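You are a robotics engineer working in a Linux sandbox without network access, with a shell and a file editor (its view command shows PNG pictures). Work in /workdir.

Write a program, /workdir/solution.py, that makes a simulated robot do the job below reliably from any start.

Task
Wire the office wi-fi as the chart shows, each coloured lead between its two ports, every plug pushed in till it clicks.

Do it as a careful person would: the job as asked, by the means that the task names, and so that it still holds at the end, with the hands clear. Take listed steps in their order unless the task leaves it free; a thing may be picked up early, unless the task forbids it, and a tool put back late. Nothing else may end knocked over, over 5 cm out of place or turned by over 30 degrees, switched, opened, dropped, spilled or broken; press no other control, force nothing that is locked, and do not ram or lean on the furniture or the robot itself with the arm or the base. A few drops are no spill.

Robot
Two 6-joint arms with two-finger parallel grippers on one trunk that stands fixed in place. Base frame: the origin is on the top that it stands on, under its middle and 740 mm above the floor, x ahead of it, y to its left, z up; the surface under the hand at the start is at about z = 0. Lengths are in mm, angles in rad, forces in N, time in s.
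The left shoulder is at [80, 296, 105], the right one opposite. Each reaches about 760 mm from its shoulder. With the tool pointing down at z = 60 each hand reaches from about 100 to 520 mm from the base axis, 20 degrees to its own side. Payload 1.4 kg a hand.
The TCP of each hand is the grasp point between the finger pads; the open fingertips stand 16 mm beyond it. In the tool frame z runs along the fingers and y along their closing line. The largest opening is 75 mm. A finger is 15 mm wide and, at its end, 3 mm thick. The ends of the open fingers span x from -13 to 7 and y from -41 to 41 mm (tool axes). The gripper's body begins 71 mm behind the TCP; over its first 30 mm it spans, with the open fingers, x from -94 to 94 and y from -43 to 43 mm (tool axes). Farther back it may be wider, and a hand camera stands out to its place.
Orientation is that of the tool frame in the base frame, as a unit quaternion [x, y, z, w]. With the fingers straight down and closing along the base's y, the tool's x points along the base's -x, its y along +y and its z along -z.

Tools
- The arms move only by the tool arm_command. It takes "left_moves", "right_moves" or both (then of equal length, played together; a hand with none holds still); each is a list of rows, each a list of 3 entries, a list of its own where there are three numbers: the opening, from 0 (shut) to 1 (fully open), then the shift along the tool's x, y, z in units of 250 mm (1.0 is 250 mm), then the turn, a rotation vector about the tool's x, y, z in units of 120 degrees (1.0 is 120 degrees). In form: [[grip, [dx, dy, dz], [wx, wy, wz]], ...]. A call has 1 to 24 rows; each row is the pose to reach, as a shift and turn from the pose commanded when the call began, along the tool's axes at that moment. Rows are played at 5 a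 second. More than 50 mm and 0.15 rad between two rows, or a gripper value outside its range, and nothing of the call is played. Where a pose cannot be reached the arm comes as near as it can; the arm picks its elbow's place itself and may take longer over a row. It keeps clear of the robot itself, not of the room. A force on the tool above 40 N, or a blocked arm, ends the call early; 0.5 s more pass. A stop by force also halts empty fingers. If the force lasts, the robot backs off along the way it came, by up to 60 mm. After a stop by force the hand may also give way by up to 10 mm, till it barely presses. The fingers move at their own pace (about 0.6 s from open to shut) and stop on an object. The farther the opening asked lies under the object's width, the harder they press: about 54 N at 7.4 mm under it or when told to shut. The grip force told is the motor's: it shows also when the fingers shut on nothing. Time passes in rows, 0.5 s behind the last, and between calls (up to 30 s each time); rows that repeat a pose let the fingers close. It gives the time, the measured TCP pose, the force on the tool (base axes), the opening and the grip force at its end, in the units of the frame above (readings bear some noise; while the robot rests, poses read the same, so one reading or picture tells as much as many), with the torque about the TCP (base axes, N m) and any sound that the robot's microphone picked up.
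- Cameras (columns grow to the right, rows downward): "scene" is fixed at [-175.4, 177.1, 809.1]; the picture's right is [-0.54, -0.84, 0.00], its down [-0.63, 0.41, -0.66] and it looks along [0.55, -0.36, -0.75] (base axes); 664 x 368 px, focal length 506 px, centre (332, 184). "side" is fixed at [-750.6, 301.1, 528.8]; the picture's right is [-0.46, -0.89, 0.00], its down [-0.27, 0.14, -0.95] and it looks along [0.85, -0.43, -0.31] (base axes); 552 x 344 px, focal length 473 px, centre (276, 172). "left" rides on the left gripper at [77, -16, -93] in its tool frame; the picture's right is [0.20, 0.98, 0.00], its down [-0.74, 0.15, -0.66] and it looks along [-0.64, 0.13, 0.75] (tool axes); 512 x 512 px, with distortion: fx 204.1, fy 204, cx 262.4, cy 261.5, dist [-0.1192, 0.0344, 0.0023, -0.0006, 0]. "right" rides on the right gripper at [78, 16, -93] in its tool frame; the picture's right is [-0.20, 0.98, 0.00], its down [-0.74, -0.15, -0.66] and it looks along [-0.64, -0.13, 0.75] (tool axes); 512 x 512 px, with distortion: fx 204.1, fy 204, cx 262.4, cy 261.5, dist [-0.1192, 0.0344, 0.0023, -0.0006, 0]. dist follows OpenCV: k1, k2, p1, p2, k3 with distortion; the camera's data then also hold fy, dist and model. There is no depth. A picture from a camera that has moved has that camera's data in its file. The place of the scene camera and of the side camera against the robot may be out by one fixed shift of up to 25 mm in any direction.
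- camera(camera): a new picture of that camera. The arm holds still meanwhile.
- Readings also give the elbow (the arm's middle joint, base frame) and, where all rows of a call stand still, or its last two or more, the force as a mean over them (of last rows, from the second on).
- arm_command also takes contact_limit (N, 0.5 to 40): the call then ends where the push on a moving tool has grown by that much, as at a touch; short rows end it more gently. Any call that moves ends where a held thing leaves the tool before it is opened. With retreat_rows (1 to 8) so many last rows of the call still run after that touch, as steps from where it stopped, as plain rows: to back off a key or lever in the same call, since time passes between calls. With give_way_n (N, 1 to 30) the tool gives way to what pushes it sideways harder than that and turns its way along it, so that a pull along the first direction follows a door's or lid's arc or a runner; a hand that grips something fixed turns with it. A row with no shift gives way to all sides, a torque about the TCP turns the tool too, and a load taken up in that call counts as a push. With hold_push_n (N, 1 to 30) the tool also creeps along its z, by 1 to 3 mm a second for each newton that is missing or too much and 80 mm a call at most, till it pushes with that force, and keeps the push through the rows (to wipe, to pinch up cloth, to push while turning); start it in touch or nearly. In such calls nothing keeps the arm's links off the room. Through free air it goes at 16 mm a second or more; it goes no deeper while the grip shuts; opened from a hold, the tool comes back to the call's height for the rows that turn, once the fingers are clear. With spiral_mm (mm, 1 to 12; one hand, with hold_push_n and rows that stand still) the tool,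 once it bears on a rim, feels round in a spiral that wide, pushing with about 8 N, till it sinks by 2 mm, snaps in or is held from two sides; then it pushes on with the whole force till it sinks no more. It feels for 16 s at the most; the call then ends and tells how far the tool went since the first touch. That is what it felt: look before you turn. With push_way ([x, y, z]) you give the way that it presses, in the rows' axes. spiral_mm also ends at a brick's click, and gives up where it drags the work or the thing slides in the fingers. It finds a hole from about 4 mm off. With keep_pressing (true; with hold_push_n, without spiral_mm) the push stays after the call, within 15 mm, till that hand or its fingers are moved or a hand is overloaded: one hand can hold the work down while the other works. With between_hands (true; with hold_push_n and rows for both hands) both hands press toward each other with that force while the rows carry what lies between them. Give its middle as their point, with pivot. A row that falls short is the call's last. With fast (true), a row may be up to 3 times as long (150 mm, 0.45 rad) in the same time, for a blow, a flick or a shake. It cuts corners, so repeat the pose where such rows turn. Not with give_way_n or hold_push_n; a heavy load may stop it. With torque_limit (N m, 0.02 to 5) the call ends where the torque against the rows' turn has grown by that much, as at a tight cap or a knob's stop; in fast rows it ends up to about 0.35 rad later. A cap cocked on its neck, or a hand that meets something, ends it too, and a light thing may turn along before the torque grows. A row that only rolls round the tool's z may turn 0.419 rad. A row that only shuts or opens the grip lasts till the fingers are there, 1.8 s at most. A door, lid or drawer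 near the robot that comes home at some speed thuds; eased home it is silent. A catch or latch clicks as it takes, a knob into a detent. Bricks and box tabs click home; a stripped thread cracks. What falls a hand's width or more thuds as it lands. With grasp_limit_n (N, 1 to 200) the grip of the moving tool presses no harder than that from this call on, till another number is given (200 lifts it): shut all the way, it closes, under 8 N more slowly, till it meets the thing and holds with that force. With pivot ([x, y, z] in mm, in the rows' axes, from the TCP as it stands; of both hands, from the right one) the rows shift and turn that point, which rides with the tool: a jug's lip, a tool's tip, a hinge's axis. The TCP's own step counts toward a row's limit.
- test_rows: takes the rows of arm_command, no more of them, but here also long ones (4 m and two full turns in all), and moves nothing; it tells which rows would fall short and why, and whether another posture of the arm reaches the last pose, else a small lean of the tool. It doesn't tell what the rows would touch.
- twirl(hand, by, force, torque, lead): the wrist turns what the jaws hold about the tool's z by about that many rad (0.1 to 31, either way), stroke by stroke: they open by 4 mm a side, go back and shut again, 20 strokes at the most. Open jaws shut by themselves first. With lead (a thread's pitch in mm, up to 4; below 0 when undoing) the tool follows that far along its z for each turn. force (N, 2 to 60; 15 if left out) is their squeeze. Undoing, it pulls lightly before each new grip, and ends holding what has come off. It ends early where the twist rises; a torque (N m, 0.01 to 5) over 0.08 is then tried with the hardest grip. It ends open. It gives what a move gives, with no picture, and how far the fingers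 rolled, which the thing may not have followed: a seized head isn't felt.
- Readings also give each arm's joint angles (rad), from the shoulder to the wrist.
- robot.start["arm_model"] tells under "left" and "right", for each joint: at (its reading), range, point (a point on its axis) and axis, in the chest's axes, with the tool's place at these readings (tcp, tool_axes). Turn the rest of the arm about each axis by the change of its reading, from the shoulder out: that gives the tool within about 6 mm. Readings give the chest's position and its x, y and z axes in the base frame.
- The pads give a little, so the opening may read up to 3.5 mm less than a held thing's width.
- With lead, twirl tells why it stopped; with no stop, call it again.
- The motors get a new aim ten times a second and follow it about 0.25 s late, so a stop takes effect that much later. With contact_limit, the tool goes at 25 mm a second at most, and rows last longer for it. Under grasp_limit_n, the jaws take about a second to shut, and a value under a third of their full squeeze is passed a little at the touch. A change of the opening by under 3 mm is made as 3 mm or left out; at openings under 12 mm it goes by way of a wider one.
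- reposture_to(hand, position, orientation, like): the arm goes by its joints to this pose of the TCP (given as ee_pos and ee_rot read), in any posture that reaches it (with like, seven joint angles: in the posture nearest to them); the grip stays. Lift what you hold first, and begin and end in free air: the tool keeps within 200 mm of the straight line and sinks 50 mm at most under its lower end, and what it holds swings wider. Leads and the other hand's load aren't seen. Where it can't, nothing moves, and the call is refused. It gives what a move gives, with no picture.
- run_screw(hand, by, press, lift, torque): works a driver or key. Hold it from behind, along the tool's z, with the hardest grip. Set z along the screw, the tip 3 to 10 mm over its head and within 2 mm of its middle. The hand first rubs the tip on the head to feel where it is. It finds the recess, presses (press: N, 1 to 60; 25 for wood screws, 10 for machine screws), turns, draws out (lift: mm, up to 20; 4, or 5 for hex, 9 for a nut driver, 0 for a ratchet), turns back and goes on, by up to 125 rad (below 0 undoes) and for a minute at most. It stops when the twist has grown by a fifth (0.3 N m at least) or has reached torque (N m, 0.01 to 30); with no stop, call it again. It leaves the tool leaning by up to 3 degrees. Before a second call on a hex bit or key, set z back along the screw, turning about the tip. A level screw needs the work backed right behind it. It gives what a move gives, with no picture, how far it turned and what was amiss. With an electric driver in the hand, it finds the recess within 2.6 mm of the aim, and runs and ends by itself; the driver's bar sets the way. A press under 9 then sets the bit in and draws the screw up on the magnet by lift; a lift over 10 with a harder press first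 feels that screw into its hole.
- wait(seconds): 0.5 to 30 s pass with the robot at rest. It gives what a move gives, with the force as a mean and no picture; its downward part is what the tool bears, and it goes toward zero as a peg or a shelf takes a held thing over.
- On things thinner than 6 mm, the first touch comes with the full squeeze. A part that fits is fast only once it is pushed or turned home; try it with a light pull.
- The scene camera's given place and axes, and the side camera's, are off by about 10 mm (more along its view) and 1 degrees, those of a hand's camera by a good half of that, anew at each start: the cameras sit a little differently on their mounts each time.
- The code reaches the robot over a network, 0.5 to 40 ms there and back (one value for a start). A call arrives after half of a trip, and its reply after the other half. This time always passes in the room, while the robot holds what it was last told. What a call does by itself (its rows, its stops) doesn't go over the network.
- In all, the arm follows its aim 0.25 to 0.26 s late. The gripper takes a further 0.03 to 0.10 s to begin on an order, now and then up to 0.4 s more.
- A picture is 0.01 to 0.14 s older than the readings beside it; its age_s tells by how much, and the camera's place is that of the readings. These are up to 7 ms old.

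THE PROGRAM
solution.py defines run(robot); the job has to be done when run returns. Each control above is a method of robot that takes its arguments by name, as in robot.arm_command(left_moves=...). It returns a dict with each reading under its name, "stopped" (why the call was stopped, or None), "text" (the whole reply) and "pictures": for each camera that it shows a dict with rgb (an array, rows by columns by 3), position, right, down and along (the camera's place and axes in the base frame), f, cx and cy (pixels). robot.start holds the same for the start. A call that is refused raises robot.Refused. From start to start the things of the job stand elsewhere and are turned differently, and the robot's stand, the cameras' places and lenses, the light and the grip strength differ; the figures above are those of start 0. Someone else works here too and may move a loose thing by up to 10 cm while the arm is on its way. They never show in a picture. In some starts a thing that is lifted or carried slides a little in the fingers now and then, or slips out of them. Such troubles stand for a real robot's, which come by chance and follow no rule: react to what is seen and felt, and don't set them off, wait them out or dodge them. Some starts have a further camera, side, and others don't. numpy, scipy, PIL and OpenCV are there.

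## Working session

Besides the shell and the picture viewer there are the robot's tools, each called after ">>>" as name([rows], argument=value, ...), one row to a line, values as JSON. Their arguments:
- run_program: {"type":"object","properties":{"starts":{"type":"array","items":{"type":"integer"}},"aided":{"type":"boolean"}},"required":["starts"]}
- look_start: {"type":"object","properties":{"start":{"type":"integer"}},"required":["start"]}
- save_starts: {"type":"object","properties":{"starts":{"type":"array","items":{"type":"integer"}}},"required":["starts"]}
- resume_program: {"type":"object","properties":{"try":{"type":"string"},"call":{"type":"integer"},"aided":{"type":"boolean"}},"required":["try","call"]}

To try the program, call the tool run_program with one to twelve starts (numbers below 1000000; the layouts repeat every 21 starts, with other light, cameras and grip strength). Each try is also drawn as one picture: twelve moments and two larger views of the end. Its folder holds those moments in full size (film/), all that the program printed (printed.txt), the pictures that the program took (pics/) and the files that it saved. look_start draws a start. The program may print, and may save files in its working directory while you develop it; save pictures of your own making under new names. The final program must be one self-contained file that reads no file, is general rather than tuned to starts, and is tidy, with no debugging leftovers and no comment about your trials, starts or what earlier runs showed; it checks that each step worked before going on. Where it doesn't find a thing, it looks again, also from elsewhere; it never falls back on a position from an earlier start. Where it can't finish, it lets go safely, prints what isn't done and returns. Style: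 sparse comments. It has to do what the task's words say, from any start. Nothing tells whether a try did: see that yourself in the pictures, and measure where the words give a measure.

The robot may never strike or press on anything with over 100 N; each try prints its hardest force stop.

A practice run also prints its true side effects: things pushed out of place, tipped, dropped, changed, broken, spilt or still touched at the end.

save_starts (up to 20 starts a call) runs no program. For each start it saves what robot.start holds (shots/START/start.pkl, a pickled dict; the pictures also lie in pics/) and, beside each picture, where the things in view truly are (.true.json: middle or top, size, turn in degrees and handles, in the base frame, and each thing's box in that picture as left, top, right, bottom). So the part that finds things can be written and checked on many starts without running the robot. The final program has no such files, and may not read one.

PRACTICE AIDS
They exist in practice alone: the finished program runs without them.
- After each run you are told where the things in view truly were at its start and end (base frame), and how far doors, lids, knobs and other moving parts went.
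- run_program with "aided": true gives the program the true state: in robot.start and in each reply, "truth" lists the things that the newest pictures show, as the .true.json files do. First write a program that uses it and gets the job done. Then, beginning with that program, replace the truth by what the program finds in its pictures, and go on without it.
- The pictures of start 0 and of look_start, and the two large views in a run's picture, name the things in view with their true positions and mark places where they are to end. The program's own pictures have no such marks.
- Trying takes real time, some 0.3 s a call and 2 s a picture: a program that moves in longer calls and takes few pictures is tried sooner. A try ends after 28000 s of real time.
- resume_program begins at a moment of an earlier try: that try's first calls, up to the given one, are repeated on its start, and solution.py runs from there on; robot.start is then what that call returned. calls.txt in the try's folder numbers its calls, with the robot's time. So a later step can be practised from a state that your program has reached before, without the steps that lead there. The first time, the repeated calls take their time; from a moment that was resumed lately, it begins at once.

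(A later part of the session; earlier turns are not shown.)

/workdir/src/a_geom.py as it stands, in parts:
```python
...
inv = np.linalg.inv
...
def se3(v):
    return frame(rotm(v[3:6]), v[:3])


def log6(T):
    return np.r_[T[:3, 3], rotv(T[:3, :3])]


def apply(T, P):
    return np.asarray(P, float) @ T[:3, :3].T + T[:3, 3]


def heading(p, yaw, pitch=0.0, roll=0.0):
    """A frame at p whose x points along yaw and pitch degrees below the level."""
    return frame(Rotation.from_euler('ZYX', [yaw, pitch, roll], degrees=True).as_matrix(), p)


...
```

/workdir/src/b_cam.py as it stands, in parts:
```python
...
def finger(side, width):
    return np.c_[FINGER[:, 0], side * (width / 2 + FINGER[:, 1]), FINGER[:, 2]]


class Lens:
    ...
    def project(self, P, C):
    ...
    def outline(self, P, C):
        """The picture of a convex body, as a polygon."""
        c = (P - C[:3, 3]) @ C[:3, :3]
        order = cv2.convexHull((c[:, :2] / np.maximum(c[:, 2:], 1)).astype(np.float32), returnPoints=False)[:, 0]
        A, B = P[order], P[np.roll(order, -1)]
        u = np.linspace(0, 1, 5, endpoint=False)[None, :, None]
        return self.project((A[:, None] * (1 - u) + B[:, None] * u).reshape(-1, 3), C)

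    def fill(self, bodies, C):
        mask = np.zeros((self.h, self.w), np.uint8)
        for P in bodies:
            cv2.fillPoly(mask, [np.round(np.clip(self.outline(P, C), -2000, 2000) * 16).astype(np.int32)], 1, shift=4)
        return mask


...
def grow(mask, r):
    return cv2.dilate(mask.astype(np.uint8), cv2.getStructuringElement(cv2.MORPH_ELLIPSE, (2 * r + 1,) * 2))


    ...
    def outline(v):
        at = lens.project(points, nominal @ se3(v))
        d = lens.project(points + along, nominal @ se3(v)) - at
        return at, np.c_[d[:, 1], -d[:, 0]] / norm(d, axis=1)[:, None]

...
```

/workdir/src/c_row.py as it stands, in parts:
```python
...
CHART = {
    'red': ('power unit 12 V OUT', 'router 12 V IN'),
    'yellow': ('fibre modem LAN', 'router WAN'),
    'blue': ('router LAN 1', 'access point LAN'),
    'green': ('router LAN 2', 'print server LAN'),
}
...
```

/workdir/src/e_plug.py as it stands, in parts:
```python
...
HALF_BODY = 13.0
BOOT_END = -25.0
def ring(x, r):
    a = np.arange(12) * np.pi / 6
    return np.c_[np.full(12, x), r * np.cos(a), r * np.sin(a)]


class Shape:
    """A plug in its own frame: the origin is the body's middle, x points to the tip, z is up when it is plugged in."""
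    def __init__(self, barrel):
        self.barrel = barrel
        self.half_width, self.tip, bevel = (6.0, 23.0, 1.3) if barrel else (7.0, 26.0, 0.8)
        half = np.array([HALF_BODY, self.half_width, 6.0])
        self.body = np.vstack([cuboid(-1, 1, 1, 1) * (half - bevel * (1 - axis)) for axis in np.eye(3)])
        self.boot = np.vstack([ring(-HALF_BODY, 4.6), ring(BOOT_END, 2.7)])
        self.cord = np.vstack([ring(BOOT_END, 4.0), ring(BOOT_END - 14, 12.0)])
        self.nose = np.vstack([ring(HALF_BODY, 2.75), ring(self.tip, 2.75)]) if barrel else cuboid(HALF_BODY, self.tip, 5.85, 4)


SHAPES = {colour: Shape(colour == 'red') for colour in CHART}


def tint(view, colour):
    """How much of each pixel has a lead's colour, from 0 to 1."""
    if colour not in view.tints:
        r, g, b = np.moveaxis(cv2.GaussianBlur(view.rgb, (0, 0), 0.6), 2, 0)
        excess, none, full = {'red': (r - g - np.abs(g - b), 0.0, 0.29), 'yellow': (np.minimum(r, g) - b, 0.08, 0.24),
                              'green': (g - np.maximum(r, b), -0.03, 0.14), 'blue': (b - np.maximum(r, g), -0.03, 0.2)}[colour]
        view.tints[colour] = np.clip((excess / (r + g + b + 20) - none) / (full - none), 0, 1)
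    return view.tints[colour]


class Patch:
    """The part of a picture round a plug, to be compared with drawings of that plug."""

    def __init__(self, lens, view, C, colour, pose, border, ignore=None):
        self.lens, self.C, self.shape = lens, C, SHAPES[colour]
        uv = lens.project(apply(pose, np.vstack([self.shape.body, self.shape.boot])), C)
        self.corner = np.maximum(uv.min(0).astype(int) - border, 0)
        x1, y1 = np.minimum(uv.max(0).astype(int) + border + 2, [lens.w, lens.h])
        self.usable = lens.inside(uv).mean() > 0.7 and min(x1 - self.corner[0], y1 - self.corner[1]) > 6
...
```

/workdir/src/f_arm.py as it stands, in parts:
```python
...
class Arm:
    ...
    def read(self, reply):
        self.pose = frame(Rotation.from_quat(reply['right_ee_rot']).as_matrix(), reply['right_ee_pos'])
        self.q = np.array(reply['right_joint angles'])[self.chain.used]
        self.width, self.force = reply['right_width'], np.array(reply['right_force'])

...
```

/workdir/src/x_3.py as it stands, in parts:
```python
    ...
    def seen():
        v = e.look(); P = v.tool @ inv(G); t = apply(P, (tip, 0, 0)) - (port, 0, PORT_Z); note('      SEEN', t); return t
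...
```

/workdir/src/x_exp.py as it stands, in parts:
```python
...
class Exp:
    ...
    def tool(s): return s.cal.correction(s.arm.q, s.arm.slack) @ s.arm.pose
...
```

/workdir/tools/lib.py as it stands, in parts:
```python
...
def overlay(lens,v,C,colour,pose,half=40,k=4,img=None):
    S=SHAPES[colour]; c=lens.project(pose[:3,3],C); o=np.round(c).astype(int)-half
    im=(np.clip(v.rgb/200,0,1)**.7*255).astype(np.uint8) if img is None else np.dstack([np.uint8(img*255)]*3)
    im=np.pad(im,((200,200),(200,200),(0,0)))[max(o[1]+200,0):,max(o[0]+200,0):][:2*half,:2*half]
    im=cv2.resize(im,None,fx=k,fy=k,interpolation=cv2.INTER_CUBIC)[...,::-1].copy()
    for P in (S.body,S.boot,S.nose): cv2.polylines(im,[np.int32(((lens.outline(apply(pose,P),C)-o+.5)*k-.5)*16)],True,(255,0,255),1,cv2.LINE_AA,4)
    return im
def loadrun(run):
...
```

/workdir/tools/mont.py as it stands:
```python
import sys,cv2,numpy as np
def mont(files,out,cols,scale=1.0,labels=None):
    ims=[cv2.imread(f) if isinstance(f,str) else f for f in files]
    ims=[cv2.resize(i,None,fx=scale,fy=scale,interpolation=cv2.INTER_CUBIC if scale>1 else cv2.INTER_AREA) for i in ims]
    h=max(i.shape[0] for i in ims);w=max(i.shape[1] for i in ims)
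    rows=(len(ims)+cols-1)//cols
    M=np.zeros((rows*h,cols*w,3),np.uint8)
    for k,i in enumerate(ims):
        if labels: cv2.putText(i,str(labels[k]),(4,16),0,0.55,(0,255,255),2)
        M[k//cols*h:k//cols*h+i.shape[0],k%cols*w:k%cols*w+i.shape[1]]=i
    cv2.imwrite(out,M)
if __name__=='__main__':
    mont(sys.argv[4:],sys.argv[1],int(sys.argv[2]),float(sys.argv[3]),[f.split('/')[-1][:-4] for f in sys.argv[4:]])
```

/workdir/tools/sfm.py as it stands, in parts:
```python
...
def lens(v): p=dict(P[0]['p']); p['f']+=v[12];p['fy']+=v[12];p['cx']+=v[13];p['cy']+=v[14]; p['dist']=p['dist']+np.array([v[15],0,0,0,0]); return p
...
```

View /workdir/view/m0.png

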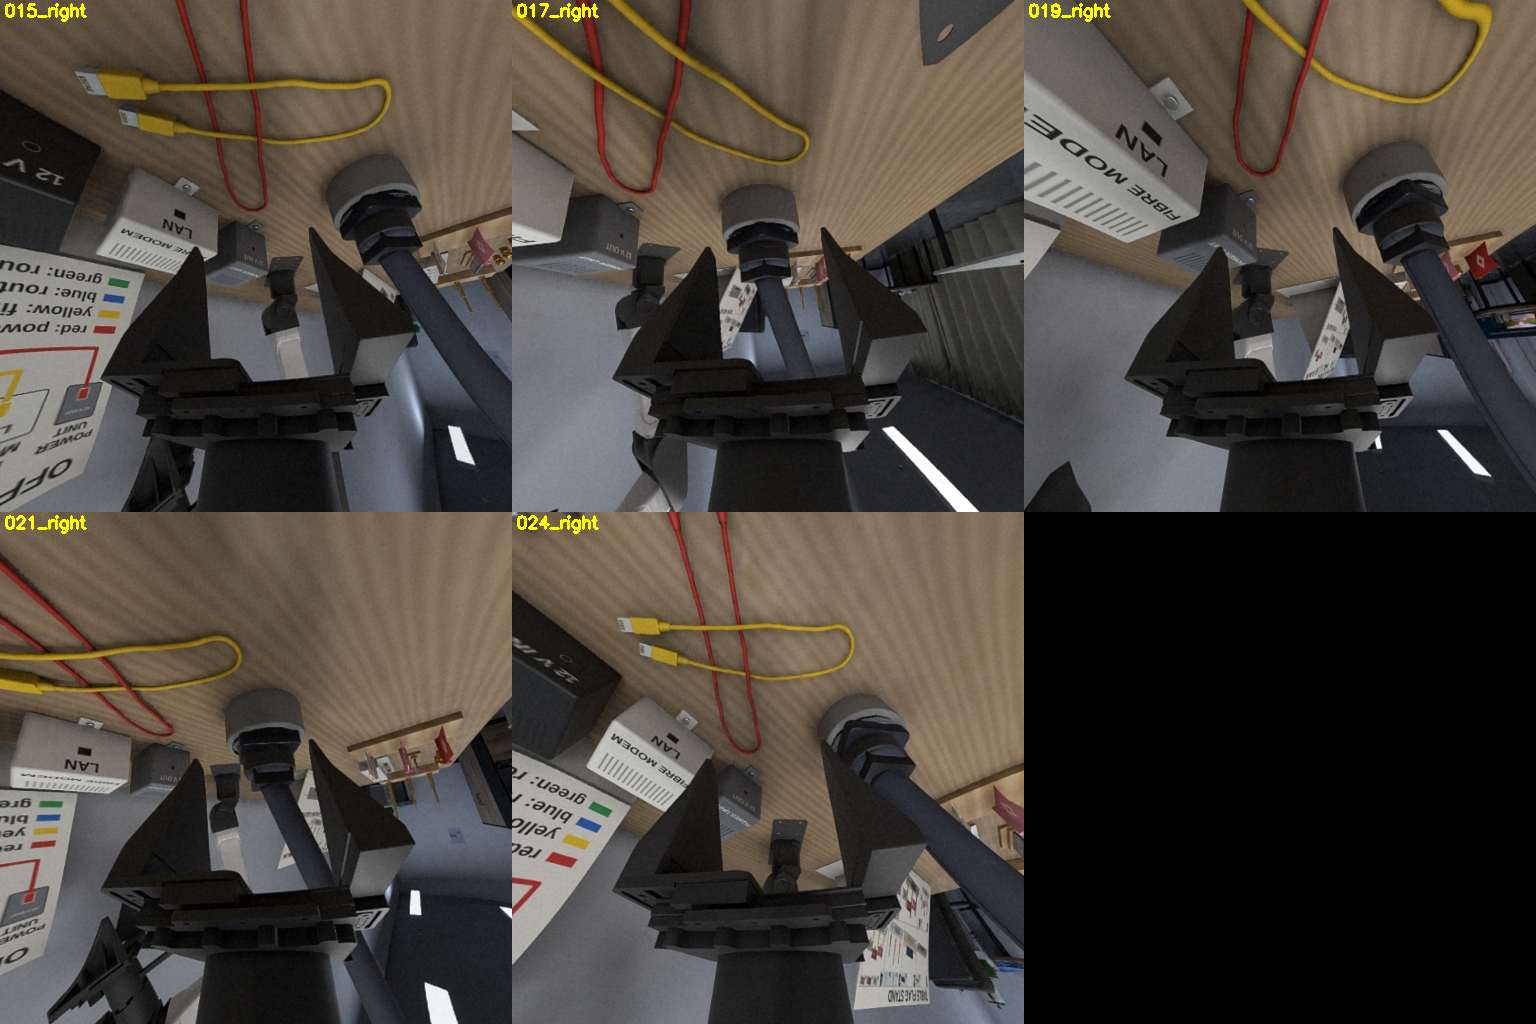

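```bash
cd /workdir; python - <<'EOF'
s=open('src/e_plug.py').read()
a=s.index('def tint(view'); b=s.index('class Patch')
s=s[:a]+'''def excess(rgb, colour):
    r, g, b = np.moveaxis(rgb, -1, 0)
    if colour == 'red':
        return r - g - np.abs(g - b)
    if colour == 'yellow':
        return np.minimum(r, g) - b
    return g - np.maximum(r, b) if colour == 'green' else b - np.maximum(r, g)


def tint(view, colour):
    """How much of each pixel has a lead's colour, from 0 to 1."""
    if colour not in view.tints:
        rgb = cv2.GaussianBlur(view.rgb, (0, 0), 0.6)
        none, full = TINT_RANGE[colour]
        view.tints[colour] = np.clip((excess(rgb, colour) / (rgb.sum(2) + 20) - none) / (full - none), 0, 1)
    return view.tints[colour]


'''+s[b:]
s=s.replace("SHAPES = {colour: Shape(colour == 'red') for colour in CHART}","SHAPES = {colour: Shape(colour == 'red') for colour in CHART}\nTINT_RANGE = {'red': (0.0, 0.29), 'yellow': (0.08, 0.24), 'green': (-0.03, 0.14), 'blue': (-0.03, 0.2)}")
s=s.rstrip()+'''


class Held:
    """The plug between the fingers as the hand camera sees it from behind; each face may have its own shade."""

    def __init__(self, lens, view, mount, colour, pose):
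        self.lens, self.mount, self.shape = lens, mount, SHAPES[colour]
        self.corner = np.round(lens.project(pose[:3, 3], mount)).astype(int) - 40
        region = np.s_[self.corner[1]:self.corner[1] + 80, self.corner[0]:self.corner[0] + 80]
        rgb = view.rgb[region]
        self.seen = excess(rgb, colour) - TINT_RANGE[colour][0] * rgb.sum(2)
        self.fingers = grow(lens.fill([finger(side, view.width + 1) for side in (-1, 1)], mount)[region], 1) > 0
        body = self.shape.body
        self.top, self.back = body[body[:, 2] > 5.9], body[body[:, 0] < 1 - HALF_BODY + self.shape.barrel / 2]

    def paint(self, pose, points):
        canvas = np.zeros((320, 320), np.uint8)
        polygon = (self.lens.outline(apply(pose, points), self.mount) - self.corner + 0.5) * 4 - 0.5
        cv2.fillPoly(canvas, [np.round(polygon * 16).astype(np.int32)], 1, shift=4)
        return canvas

    def layers(self, pose):
        parts = [self.paint(pose, p) for p in (self.shape.body, self.top, self.back, self.shape.boot)]
        label = np.max([part * (k + 1) for k, part in enumerate(parts)], 0)
        faces = np.dstack([label == k for k in (1, 2, 3, 4)]).astype(np.float32)
        return cv2.GaussianBlur(cv2.resize(faces, (80, 80), interpolation=cv2.INTER_AREA), (0, 0), 0.8)

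    def window(self, pose, band):
        body, back, cord = (self.paint(pose, p)[2::4, 2::4] for p in (self.shape.body, self.back, self.shape.cord))
        return (grow(back, band) > 0) & (cord == 0) | (grow(body, band) > 0) & (cord == 0) & ~self.fingers

    def explain(self, pose, window):
        """The shades that fit best, and what they leave unexplained."""
        A = np.c_[self.layers(pose)[window], np.ones(window.sum())]
        shades = np.linalg.solve(A.T @ A + 0.1 * np.eye(5), A.T @ self.seen[window])
        return shades, A @ shades - self.seen[window]

    def misfit(self, pose):
        window = self.window(pose, 4)
        shades, r = self.explain(pose, window)
        return r.var() / self.seen[window].var() if min(shades[1], shades[2] / 3) > max(4, abs(shades[4]) / 2) else 1.0

    def fit(self, expected):
        """The plug's pose in the tool frame, and the share of the picture's contrast that this doesn't explain."""
        tries = [expected @ heading((0, 0, z), 0, pitch) for z in np.arange(-7.5, 8, 1.5) for pitch in range(-30, 31, 5)]
        pose = min(tries, key=lambda p: self.misfit(p) + 2e-4 * (log6(inv(expected) @ p) ** 2 @ [1, 1, 1, 0, 200, 0]))
        spread = np.array([2.0, 0.25, 2.0, 0.015, 0.15, 0.01])
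        for _ in range(6):
            window = self.window(pose, 3)
            shades, r = self.explain(pose, window)
            J = np.stack([(self.explain(pose @ se3(d), window)[1] - self.explain(pose @ se3(-d), window)[1]) / (2 * d.sum())
                          for d in np.diag([0.6, 0.25, 0.25, 0.03, 0.015, 0.015])], -1)
            w = 0.5 / (4 * np.median(r * r) + r * r)
            H = J.T @ (J * w[:, None]) + np.diag(spread ** -2.0)
            pose = pose @ se3(-np.linalg.solve(H, J.T @ (w * r) + log6(inv(expected) @ pose) / spread ** 2))
        return pose, self.misfit(pose)
'''
open('src/e_plug.py','w').write(s)
EOF
cd tools; cat > t4.py <<'EOF'
from lib import *
ims=[]
for run,sets in (('008_start0',((8,9,10,11,12,13,14,15,16),(23,24,25,26,27,28,29,30,31,32,33,34))),('006_start0',((8,9,10,12,15,16,17),(24,25,26,28,31,32,33)))):
  LOG,cal,V,X=loadrun(run)
  for g,idx in enumerate(sets):
    E=inv(X[g][1])
    for i in idx:
        v=V[i]; t=time.time(); h=Held(cal.lens,v,cal.mount,'yellow',E); p,m=h.fit(E); P=v.tool@p
        print(i,log6(inv(E)@p)*U,round(m,3),h.explain(p,h.window(p,3))[0],'tip',apply(P,(26,0,0)),'pitch',Rotation.from_matrix(P[:3,:3]).as_euler('ZYX',degrees=True),round(time.time()-t,2))
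        if i in (9,16,24,34):
            w=h.window(p,3); sh,r=h.explain(p,w); R=np.zeros((80,80)); R[w]=r
            ims+=[overlay(cal.lens,v,cal.mount,'yellow',p,half=40,k=4)]+[cv2.resize(np.dstack([np.uint8(np.clip(a,0,255))]*3),None,fx=4,fy=4,interpolation=0) for a in (h.seen*3+50,R*4+128*w)]
mont(ims[:12],'../view/m0.png',3,1)
EOF
python t4.py
```

```text
8 [-0.93 -0.23 -0.09 -0.22  2.18  0.06] 0.086 [ 6.25 12.22 25.45 36.75 -0.65] tip [-118.74  -45.22    5.11] pitch [30.38  2.42 -0.05] 0.35
9 [-0.87 -0.05 -0.21 -0.33  1.2  -0.03] 0.094 [ 7.85 13.88 35.   41.82 -1.54] tip [-118.03  -48.02   47.31] pitch [30.27  1.52 -0.73] 0.31
10 [-1.85 -0.08  0.31  0.27  1.33 -0.05] 0.123 [ 19.98  17.5   33.51  42.01 -10.26] tip [-197.44  -34.66   37.77] pitch [89.22  1.8   0.05] 0.44
11 [-2.21 -0.05  0.24 -0.24  2.19  0.01] 0.11 [19.   14.55 32.67 39.47 -7.06] tip [-199.3    -8.02   36.3 ] pitch [89.93  2.65 -0.17] 0.31
12 [-0.99 -0.11  0.61  0.38  0.44 -0.18] 0.12 [16.13 11.23 30.41 36.89 -5.92] tip [-200.     -7.     38.44] pitch [89.73  0.85  0.45] 0.28
13 [-0.7  -0.08  1.42  0.59 -3.45 -0.27] 0.123 [16.87 10.54 31.63 39.91 -6.21] tip [-200.     -7.43   41.18] pitch [89.61 -2.96  0.63] 0.25
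14 [-0.67 -0.03 -0.02  0.14  1.49  0.  ] 0.12 [14.68 11.74 29.98 36.57 -5.21] tip [-200.74   -0.21   38.7 ] pitch [89.85  1.33  0.36] 0.28
15 [ 0.01 -0.07  0.13  0.16  0.96  0.11] 0.108 [13.46  8.99 31.08 37.05 -4.31] tip [-199.69   11.9    38.42] pitch [89.61 -0.04  1.45] 0.26
16 [-0.73 -0.02  0.57  0.33 -0.08 -0.19] 0.111 [11.5  10.16 29.   34.06 -4.2 ] tip [-199.57   11.27   39.2 ] pitch [89.05  0.03  1.23] 0.29
23 [ 0.24 -0.12  0.21 -0.51  6.12 -0.24] 0.067 [ 9.27 10.9  27.97 34.5   0.76] tip [-94.91 -41.64   3.69] pitch [53.27  6.19  0.32] 0.35
24 [-1.35  0.11  0.5  -0.25  6.49 -0.29] 0.061 [13.99 10.28 36.56 39.45 -1.02] tip [-94.43 -40.65  48.62] pitch [53.56  5.69  0.51] 0.33
25 [-0.95 -0.02  0.24 -0.43  6.13 -0.72] 0.058 [19.1  15.08 38.17 41.1   0.77] tip [-25.61 -33.72  37.1 ] pitch [87.62  5.05 -0.28] 0.31
26 [-0.17 -0.06  0.27 -0.26  5.5  -0.36] 0.064 [18.02 13.66 35.88 37.64  0.94] tip [-24.94  -2.95  39.81] pitch [88.4   4.41 -0.42] 0.35
27 [-1.14 -0.03  0.61 -0.65  5.41 -0.57] 0.063 [19.08 13.72 36.14 38.88  0.92] tip [-25.74  -3.79  36.14] pitch [88.06  4.19 -0.81] 0.27
28 [-1.08 -0.07  0.45 -0.22  5.98 -0.73] 0.062 [20.43 15.45 38.75 39.13  0.6 ] tip [-25.3   -3.25  36.25] pitch [87.72  4.56 -0.41] 0.26
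29 [-1.93  0.08  0.85 -0.13  5.9  -0.62] 0.06 [17.56 14.29 35.63 37.84  0.95] tip [-24.99  -2.06  34.1 ] pitch [87.38  5.2  -0.41] 0.26
30 [-0.08 -0.04  0.12 -0.33  5.78 -0.34] 0.061 [15.5  13.44 34.98 35.85  1.52] tip [-25.49  -0.    34.68] pitch [87.64  4.97 -0.74] 0.3
31 [-2.01  0.05  0.86 -0.36  5.35 -0.62] 0.056 [21.96 17.12 41.76 44.66  0.19] tip [-25.84  -1.9   36.17] pitch [87.36  4.63 -0.87] 0.28
32 [-1.61 -0.03  0.6  -0.27  6.06 -0.35] 0.064 [18.84 14.01 36.   38.39  0.9 ] tip [-27.14   0.51  37.41] pitch [87.7   4.83 -0.75] 0.28
33 [-1.32 -0.09  0.52 -0.4   6.   -0.45] 0.059 [19.61 13.59 37.51 39.47  1.29] tip [-26.8    5.28  37.22] pitch [87.55  4.14 -1.64] 0.28
34 [-2.12 -0.06  0.85 -0.5   5.95 -0.63] 0.065 [21.85 13.84 36.24 38.48  0.89] tip [-26.82   4.34  37.52] pitch [87.57  4.65 -1.4 ] 0.29
8 [ 0.12 -0.3  -0.33 -0.35  2.49  0.32] 0.087 [ 4.75 13.32 23.47 33.72 -0.7 ] tip [-117.66  -45.71    4.54] pitch [30.32  2.48 -0.12] 0.33
9 [-0.56 -0.19 -0.14 -0.13  0.74 -0.2 ] 0.102 [ 9.38 15.88 34.69 40.33 -2.21] tip [-117.29  -48.3    47.45] pitch [29.71  0.79 -0.31] 0.36
10 [-1.9  -0.05  0.71 -0.23  2.41 -0.  ] 0.108 [17.73 16.62 31.52 41.44 -9.16] tip [-197.37  -34.38   37.39] pitch [89.1   2.59 -0.39] 0.31
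12 [-1.05 -0.1   1.26  0.69 -0.53 -0.15] 0.108 [16.25 10.57 30.53 40.69 -6.61] tip [-199.69   -5.42   39.79] pitch [89.86 -0.39  0.96] 0.29
15 [-0.53 -0.1   1.25  0.69 -1.31  0.04] 0.106 [14.23 10.17 29.42 39.57 -6.28] tip [-200.69   -6.23   40.29] pitch [90.09 -1.8   0.95] 0.3
16 [-0.7  -0.16 -0.13 -0.34  2.44  0.04] 0.093 [13.87 14.15 29.23 37.4  -4.85] tip [-201.37   -1.79   26.59] pitch [90.9   5.5  -0.42] 0.32
17 [-1.21 -0.16  0.88  0.24 -0.93 -0.14] 0.114 [21.52 15.57 39.67 62.62 -9.72] tip [-202.76   -1.68   21.57] pitch [92.01 15.6  -0.28] 0.38
24 [ 1.02 -0.06 -0.2   0.28  0.67  0.12] 0.093 [ 7.51 12.32 22.4  35.3  -1.46] tip [-99.29 -48.83   5.72] pitch [53.25  0.63  0.01] 0.32
25 [ 1.44 -0.05 -0.44  0.97 -1.82  0.12] 0.085 [11.94 10.56 31.49 41.86 -2.31] tip [-99.36 -48.95  49.85] pitch [52.99 -1.59  0.61] 0.31
26 [ 1.07  0.09 -0.62  0.3   0.75  0.2 ] 0.075 [10.14 14.68 30.23 40.49 -0.83] tip [-29.   -32.88  36.88] pitch [89.6   1.06  0.34] 0.33
28 [ 0.73  0.11 -0.59  0.14  0.73 -0.04] 0.079 [11.2  14.31 31.48 41.63 -0.85] tip [-27.28  -4.05  37.  ] pitch [89.63  0.8   0.19] 0.34
31 [ 1.68 -0.05 -1.4  -0.11  1.28  0.05] 0.092 [10.32 13.71 30.02 39.51  0.52] tip [-27.05  -2.99  36.09] pitch [90.23  1.24 -0.12] 0.31
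32 [ 0.83  0.15 -0.73  0.56  0.47 -0.05] 0.08 [ 9.46 16.24 31.15 43.53 -0.85] tip [-26.41  -1.16  36.2 ] pitch [89.14  3.43  1.12] 0.36
33 [ 0.11  0.35 -0.3   0.17  0.3  -0.91] 0.07 [ 5.17 14.18 39.5  58.68  0.4 ] tip [-26.98  -2.05  34.62] pitch [90.13 15.68  8.34] 0.35
```

View /workdir/view/m0.png

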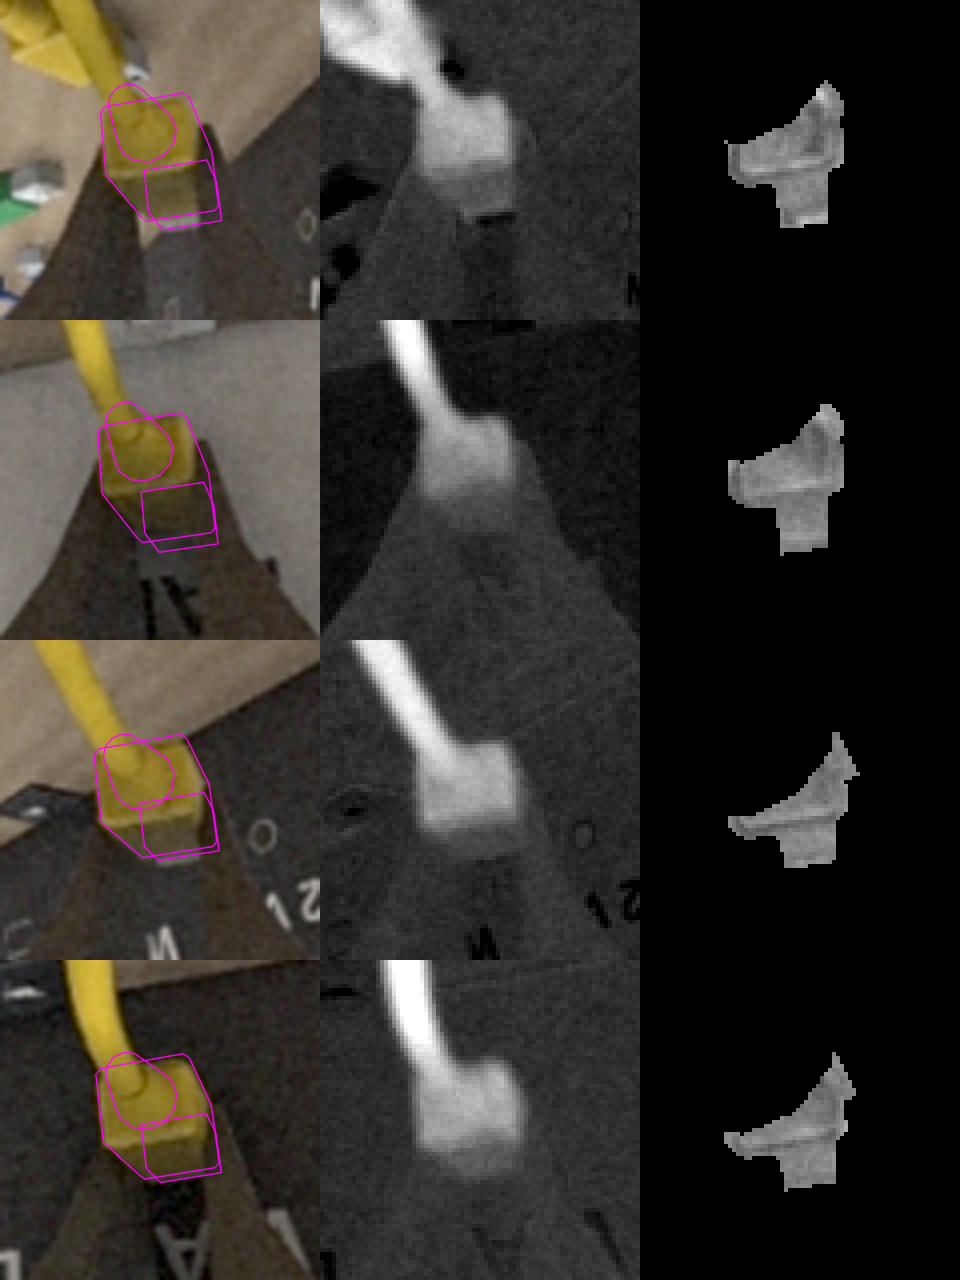

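```bash
cd /workdir; python - <<'EOF'
s=open('src/e_plug.py').read()
s=s[:s.index('class Held')]+'''class Held:
    """The plug between the fingers as the hand camera sees it from behind; each face may have its own colour."""

    def __init__(self, lens, view, mount, colour, pose):
        self.lens, self.mount, self.colour, self.shape = lens, mount, colour, SHAPES[colour]
        self.corner = np.round(lens.project(pose[:3, 3], mount)).astype(int) - 40
        self.rgb = view.rgb[self.corner[1]:, self.corner[0]:][:80, :80]
        self.near, self.far = (self.polygon(finger(side, view.width + 0.6)) for side in (1, -1))
        body = self.shape.body
        self.top, self.back = body[body[:, 2] > 5.9], body[body[:, 0] < 1.5 - HALF_BODY]

    def polygon(self, points):
        return np.round(((self.lens.outline(points, self.mount) - self.corner + 0.5) * 6 - 0.5) * 16).astype(np.int32)

    def labels(self, pose):
        nose, body, top, back, boot = (self.polygon(apply(pose, p)) for p in
                                       (self.shape.nose, self.shape.body, self.top, self.back, self.shape.boot))
        canvas = np.zeros((480, 480), np.uint8)
        for k, polygon in enumerate((self.far, nose, body, top, self.near, back, boot)):
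            cv2.fillPoly(canvas, [polygon], k + 1, shift=4)
        return canvas

    def window(self, pose, band):
        label = self.labels(pose)[3::6, 3::6]
        cord = cv2.fillPoly(np.zeros((480, 480), np.uint8), [self.polygon(apply(pose, self.shape.cord))], 1, shift=4)[3::6, 3::6]
        return (grow(np.isin(label, (2, 4, 6)), band) > cord) | (cv2.erode(np.uint8(label >= 6), None) > 0)

    def explain(self, pose, window):
        """The faces' colours that fit best, and what they leave unexplained."""
        label = self.labels(pose)
        faces = [cv2.GaussianBlur(cv2.resize(cv2.compare(label, k, cv2.CMP_EQ), (80, 80), interpolation=cv2.INTER_AREA) / 255, (0, 0), 0.8)[window]
                 for k in range(8)]
        row = np.nonzero(window)[0]
        ramp = (row - row.mean()) / row.std()
        A = np.stack(faces + [faces[k] * (ramp - faces[k] @ ramp / (faces[k].sum() + 1e-6)) for k in (0, 3, 4)], -1)
        colours = np.linalg.solve(A.T @ A + 0.02 * np.eye(A.shape[1]), A.T @ self.rgb[window])
        return colours, (A @ colours - self.rgb[window]).ravel()

    def misfit(self, pose):
        window = self.window(pose, 4)
        colours, r = self.explain(pose, window)
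        none, full = TINT_RANGE[self.colour]
        share = (excess(colours[:8], self.colour) / (np.abs(colours[:8]).sum(1) + 20) - none) / (full - none)
        return r.var() / self.rgb[window].var(0).mean() + max(0.7 - share[6], 0) + max(0.3 - share[4], 0) + max(share[2] - 0.5, 0) * (not self.shape.barrel)

    def search(self, expected):
        tries = [expected @ heading((0, 0, z), 0, pitch) for z in np.arange(-7.5, 8, 1.5) for pitch in range(-30, 31, 5)]
        return min(tries, key=self.misfit)

    def refine(self, pose, expected, spread):
        for _ in range(6):
            window = self.window(pose, 3)
            r = self.explain(pose, window)[1]
            J = np.stack([(self.explain(pose @ se3(d), window)[1] - self.explain(pose @ se3(-d), window)[1]) / (2 * d.sum())
                          for d in np.diag([0.6, 0.2, 0.2, 0.03, 0.012, 0.012])], -1)
            w = 0.3 / (6 * np.median(r * r) + r * r)
            H = J.T @ (J * w[:, None]) + np.diag(spread ** -2.0)
            pose = pose @ se3(-np.linalg.solve(H, J.T @ (w * r) + log6(inv(expected) @ pose) / spread ** 2))
        return pose
'''
s=s.replace("ring(BOOT_END, 4.0), ring(BOOT_END - 14, 12.0)","ring(BOOT_END, 3.6), ring(BOOT_END - 14, 8.0)")
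open('src/e_plug.py','w').write(s)
EOF
cd tools; cat > t4.py <<'EOF'
from lib import *
ims=[]
for run,sets in (('008_start0',((8,9,10,11,12,13,14,15,16),(23,24,25,26,27,28,29,30,31,32,33,34))),('006_start0',((8,9,10,12,15,16,17),(24,25,26,28,31,32,33)))):
  LOG,cal,V,X=loadrun(run)
  for g,idx in enumerate(sets):
    E=inv(X[g][1])
    for i in idx:
        v=V[i]; t=time.time(); h=Held(cal.lens,v,cal.mount,'yellow',E); p=h.refine(h.search(E),E,np.array([1.5, 0.25, 2.0, 0.015, 0.15, 0.01])); m=h.misfit(p); P=v.tool@p
        print(i,log6(inv(E)@p)*U,round(m,3),'tip',apply(P,(26,0,0)),'pitch',Rotation.from_matrix(P[:3,:3]).as_euler('ZYX',degrees=True),round(time.time()-t,2))
        if i in (9,13,24,31):
            w=h.window(p,3); sh,r=h.explain(p,w); R=np.zeros((80,80,3)); R[w]=r.reshape(-1,3)
            ims+=[overlay(cal.lens,v,cal.mount,'yellow',p,half=40,k=4)]+[cv2.resize(np.uint8(np.clip(a,0,255))[...,::-1],None,fx=4,fy=4,interpolation=0) for a in (h.rgb*2,(R+h.rgb)*2*w[...,None],R*4+128*w[...,None])]
mont(ims[:16],'../view/m0.png',4,1)
EOF
python t4.py
```

```text
8 [-0.05 -0.33 -0.03 -0.14  2.96  0.07] 0.164 tip [-117.94  -44.86    4.81] pitch [30.4   3.2   0.03] 1.14
9 [-0.26 -0.15 -1.73  0.41  7.59  0.09] 1.268 tip [-117.69  -47.89   42.91] pitch [30.37  7.9   0.02] 1.15
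10 [ 0.45 -0.34 -0.4  -0.02  1.86  0.5 ] 0.211 tip [-197.4   -32.38   36.8 ] pitch [89.77  2.34 -0.23] 1.13
11 [ 0.28 -0.46 -1.97 -0.16  7.01  0.36] 0.51 tip [-199.05   -5.74   31.89] pitch [90.28  7.48 -0.07] 1.16
12 [ 0.65 -0.56 -1.91 -0.25  6.55  0.36] 0.877 tip [-199.79   -5.57   33.16] pitch [90.27  6.95 -0.16] 1.1
13 [ 0.3  -0.48 -1.91 -0.04  6.65  0.39] 0.632 tip [-199.9    -6.62   33.27] pitch [90.29  7.14  0.02] 1.06
14 [ 1.14 -0.49 -0.78 -0.06  1.22  0.74] 0.127 tip [-200.62    1.6    38.06] pitch [90.59  1.06  0.16] 1.08
15 [ 2.08 -0.64 -0.96 -0.11 -0.09  0.54] 0.108 tip [-199.31   13.98   37.82] pitch [90.01 -1.1   1.18] 1.05
16 [ 1.2  -0.53 -0.27 -0.17 -1.13  0.23] 0.11 tip [-199.23   13.19   38.83] pitch [89.46 -1.03  0.74] 1.06
23 [ 0.84 -0.27  0.55 -0.15  5.94  0.16] 0.173 tip [-94.57 -41.13   4.11] pitch [53.69  6.01  0.7 ] 1.19
24 [-1.25  0.36 -1.51 -0.42 15.95 -0.2 ] 0.21 tip [-95.11 -40.97  42.39] pitch [53.73 15.16  0.34] 1.08
25 [ 1.56 -0.61  0.07 -0.41  5.2   0.4 ] 0.134 tip [-25.45 -31.17  37.39] pitch [88.74  4.12 -0.23] 1.01
26 [ 1.06 -0.51  0.77 -0.3   3.19  0.21] 0.072 tip [-24.73  -1.67  41.37] pitch [88.99  2.11 -0.44] 1.09
27 [ 1.57 -0.5   0.69 -0.49  2.53  0.48] 0.071 tip [-25.7   -1.01  37.58] pitch [89.14  1.32 -0.63] 1.02
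28 [ 1.45 -0.56  0.67 -0.48  2.92  0.57] 0.079 tip [-25.33  -0.64  37.92] pitch [89.03  1.5  -0.66] 1.08
29 [ 1.64 -0.58  0.45 -0.22  3.61  0.61] 0.071 tip [-24.76   1.57  34.78] pitch [88.63  2.93 -0.46] 1.08
30 [ 1.37 -0.53  0.73 -0.23  2.74  0.64] 0.082 tip [-25.42   1.51  36.7 ] pitch [88.65  1.93 -0.62] 1.09
31 [ 1.53 -0.55  0.61 -0.31  3.04  0.79] 0.081 tip [-25.77   1.7   37.  ] pitch [88.8   2.34 -0.78] 1.07
32 [ 1.39 -0.66  0.32 -0.15  4.74  0.33] 0.071 tip [-26.71   3.54  37.79] pitch [88.4   3.52 -0.61] 1.06
33 [ 1.43 -0.57  0.51 -0.32  3.87  0.73] 0.071 tip [-26.79   8.09  38.25] pitch [88.79  2.04 -1.54] 1.07
34 [ 1.32 -0.6   0.42 -0.01  4.25  0.42] 0.068 tip [-26.67   7.84  37.94] pitch [88.67  2.96 -0.88] 1.03
8 [ 0.58 -0.22 -0.12  0.22  3.13  0.07] 0.181 tip [-117.25  -45.52    4.46] pitch [30.08  3.11  0.44] 1.09
9 [-0.45 -0.08 -1.14  0.76  6.96  0.12] 1.18 tip [-117.49  -48.11   43.63] pitch [30.06  7.01  0.59] 1.1
10 [ 0.89 -0.1  -0.23  0.64  1.98  0.66] 0.216 tip [-197.59  -31.57   36.64] pitch [89.78  2.15  0.49] 1.04
12 [ 0.3  -0.42 -1.38  0.07  6.53  0.59] 0.413 tip [-199.73   -4.25   33.96] pitch [90.64  6.67  0.37] 1.04
15 [ 0.03 -0.4  -1.39 -0.19  7.32  0.43] 0.976 tip [-200.59   -5.82   33.75] pitch [90.51  6.83  0.09] 1.05
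16 [-0.51 -0.14 -2.08 -0.56 10.14  0.46] 0.221 tip [-201.54   -2.28   21.19] pitch [91.28 13.2  -0.59] 1.02
17 [ 1.57 -0.43 -0.83 -0.3   0.52  1.04] 0.128 tip [-203.08    0.29   18.5 ] pitch [93.23 17.06 -0.47] 1.04
24 [ 1.87 -0.29 -0.84 -0.21  3.23  0.48] 0.162 tip [-98.74 -48.23   3.92] pitch [53.6   3.19 -0.47] 1.08
25 [ 2.06 -0.18 -0.59 -0.23  0.02  0.5 ] 0.113 tip [-99.01 -48.43  48.87] pitch [53.38  0.25 -0.59] 1.13
26 [ 0.74  0.11 -1.99  0.11  8.05 -0.13] 0.562 tip [-28.89 -33.48  32.22] pitch [89.28  8.36  0.13] 1.13
28 [ 2.32 -0.26  0.52 -1.47 -4.16  0.82] 0.075 tip [-27.32  -2.52  40.32] pitch [90.54 -4.09 -1.45] 1.12
31 [ 2.69 -0.3   0.15 -1.11 -2.9   0.72] 0.076 tip [-27.12  -2.01  39.53] pitch [90.93 -2.93 -1.14] 1.15
32 [ 2.59 -0.28  0.29 -0.98 -3.81  0.89] 0.075 tip [-26.37   0.7   39.07] pitch [90.07 -0.85 -0.4 ] 1.14
33 [ 2.45 -0.19  0.52 -0.66 -6.09 -0.06] 0.095 tip [-26.36   1.05  37.57] pitch [90.1   9.22  7.55] 1.19
```

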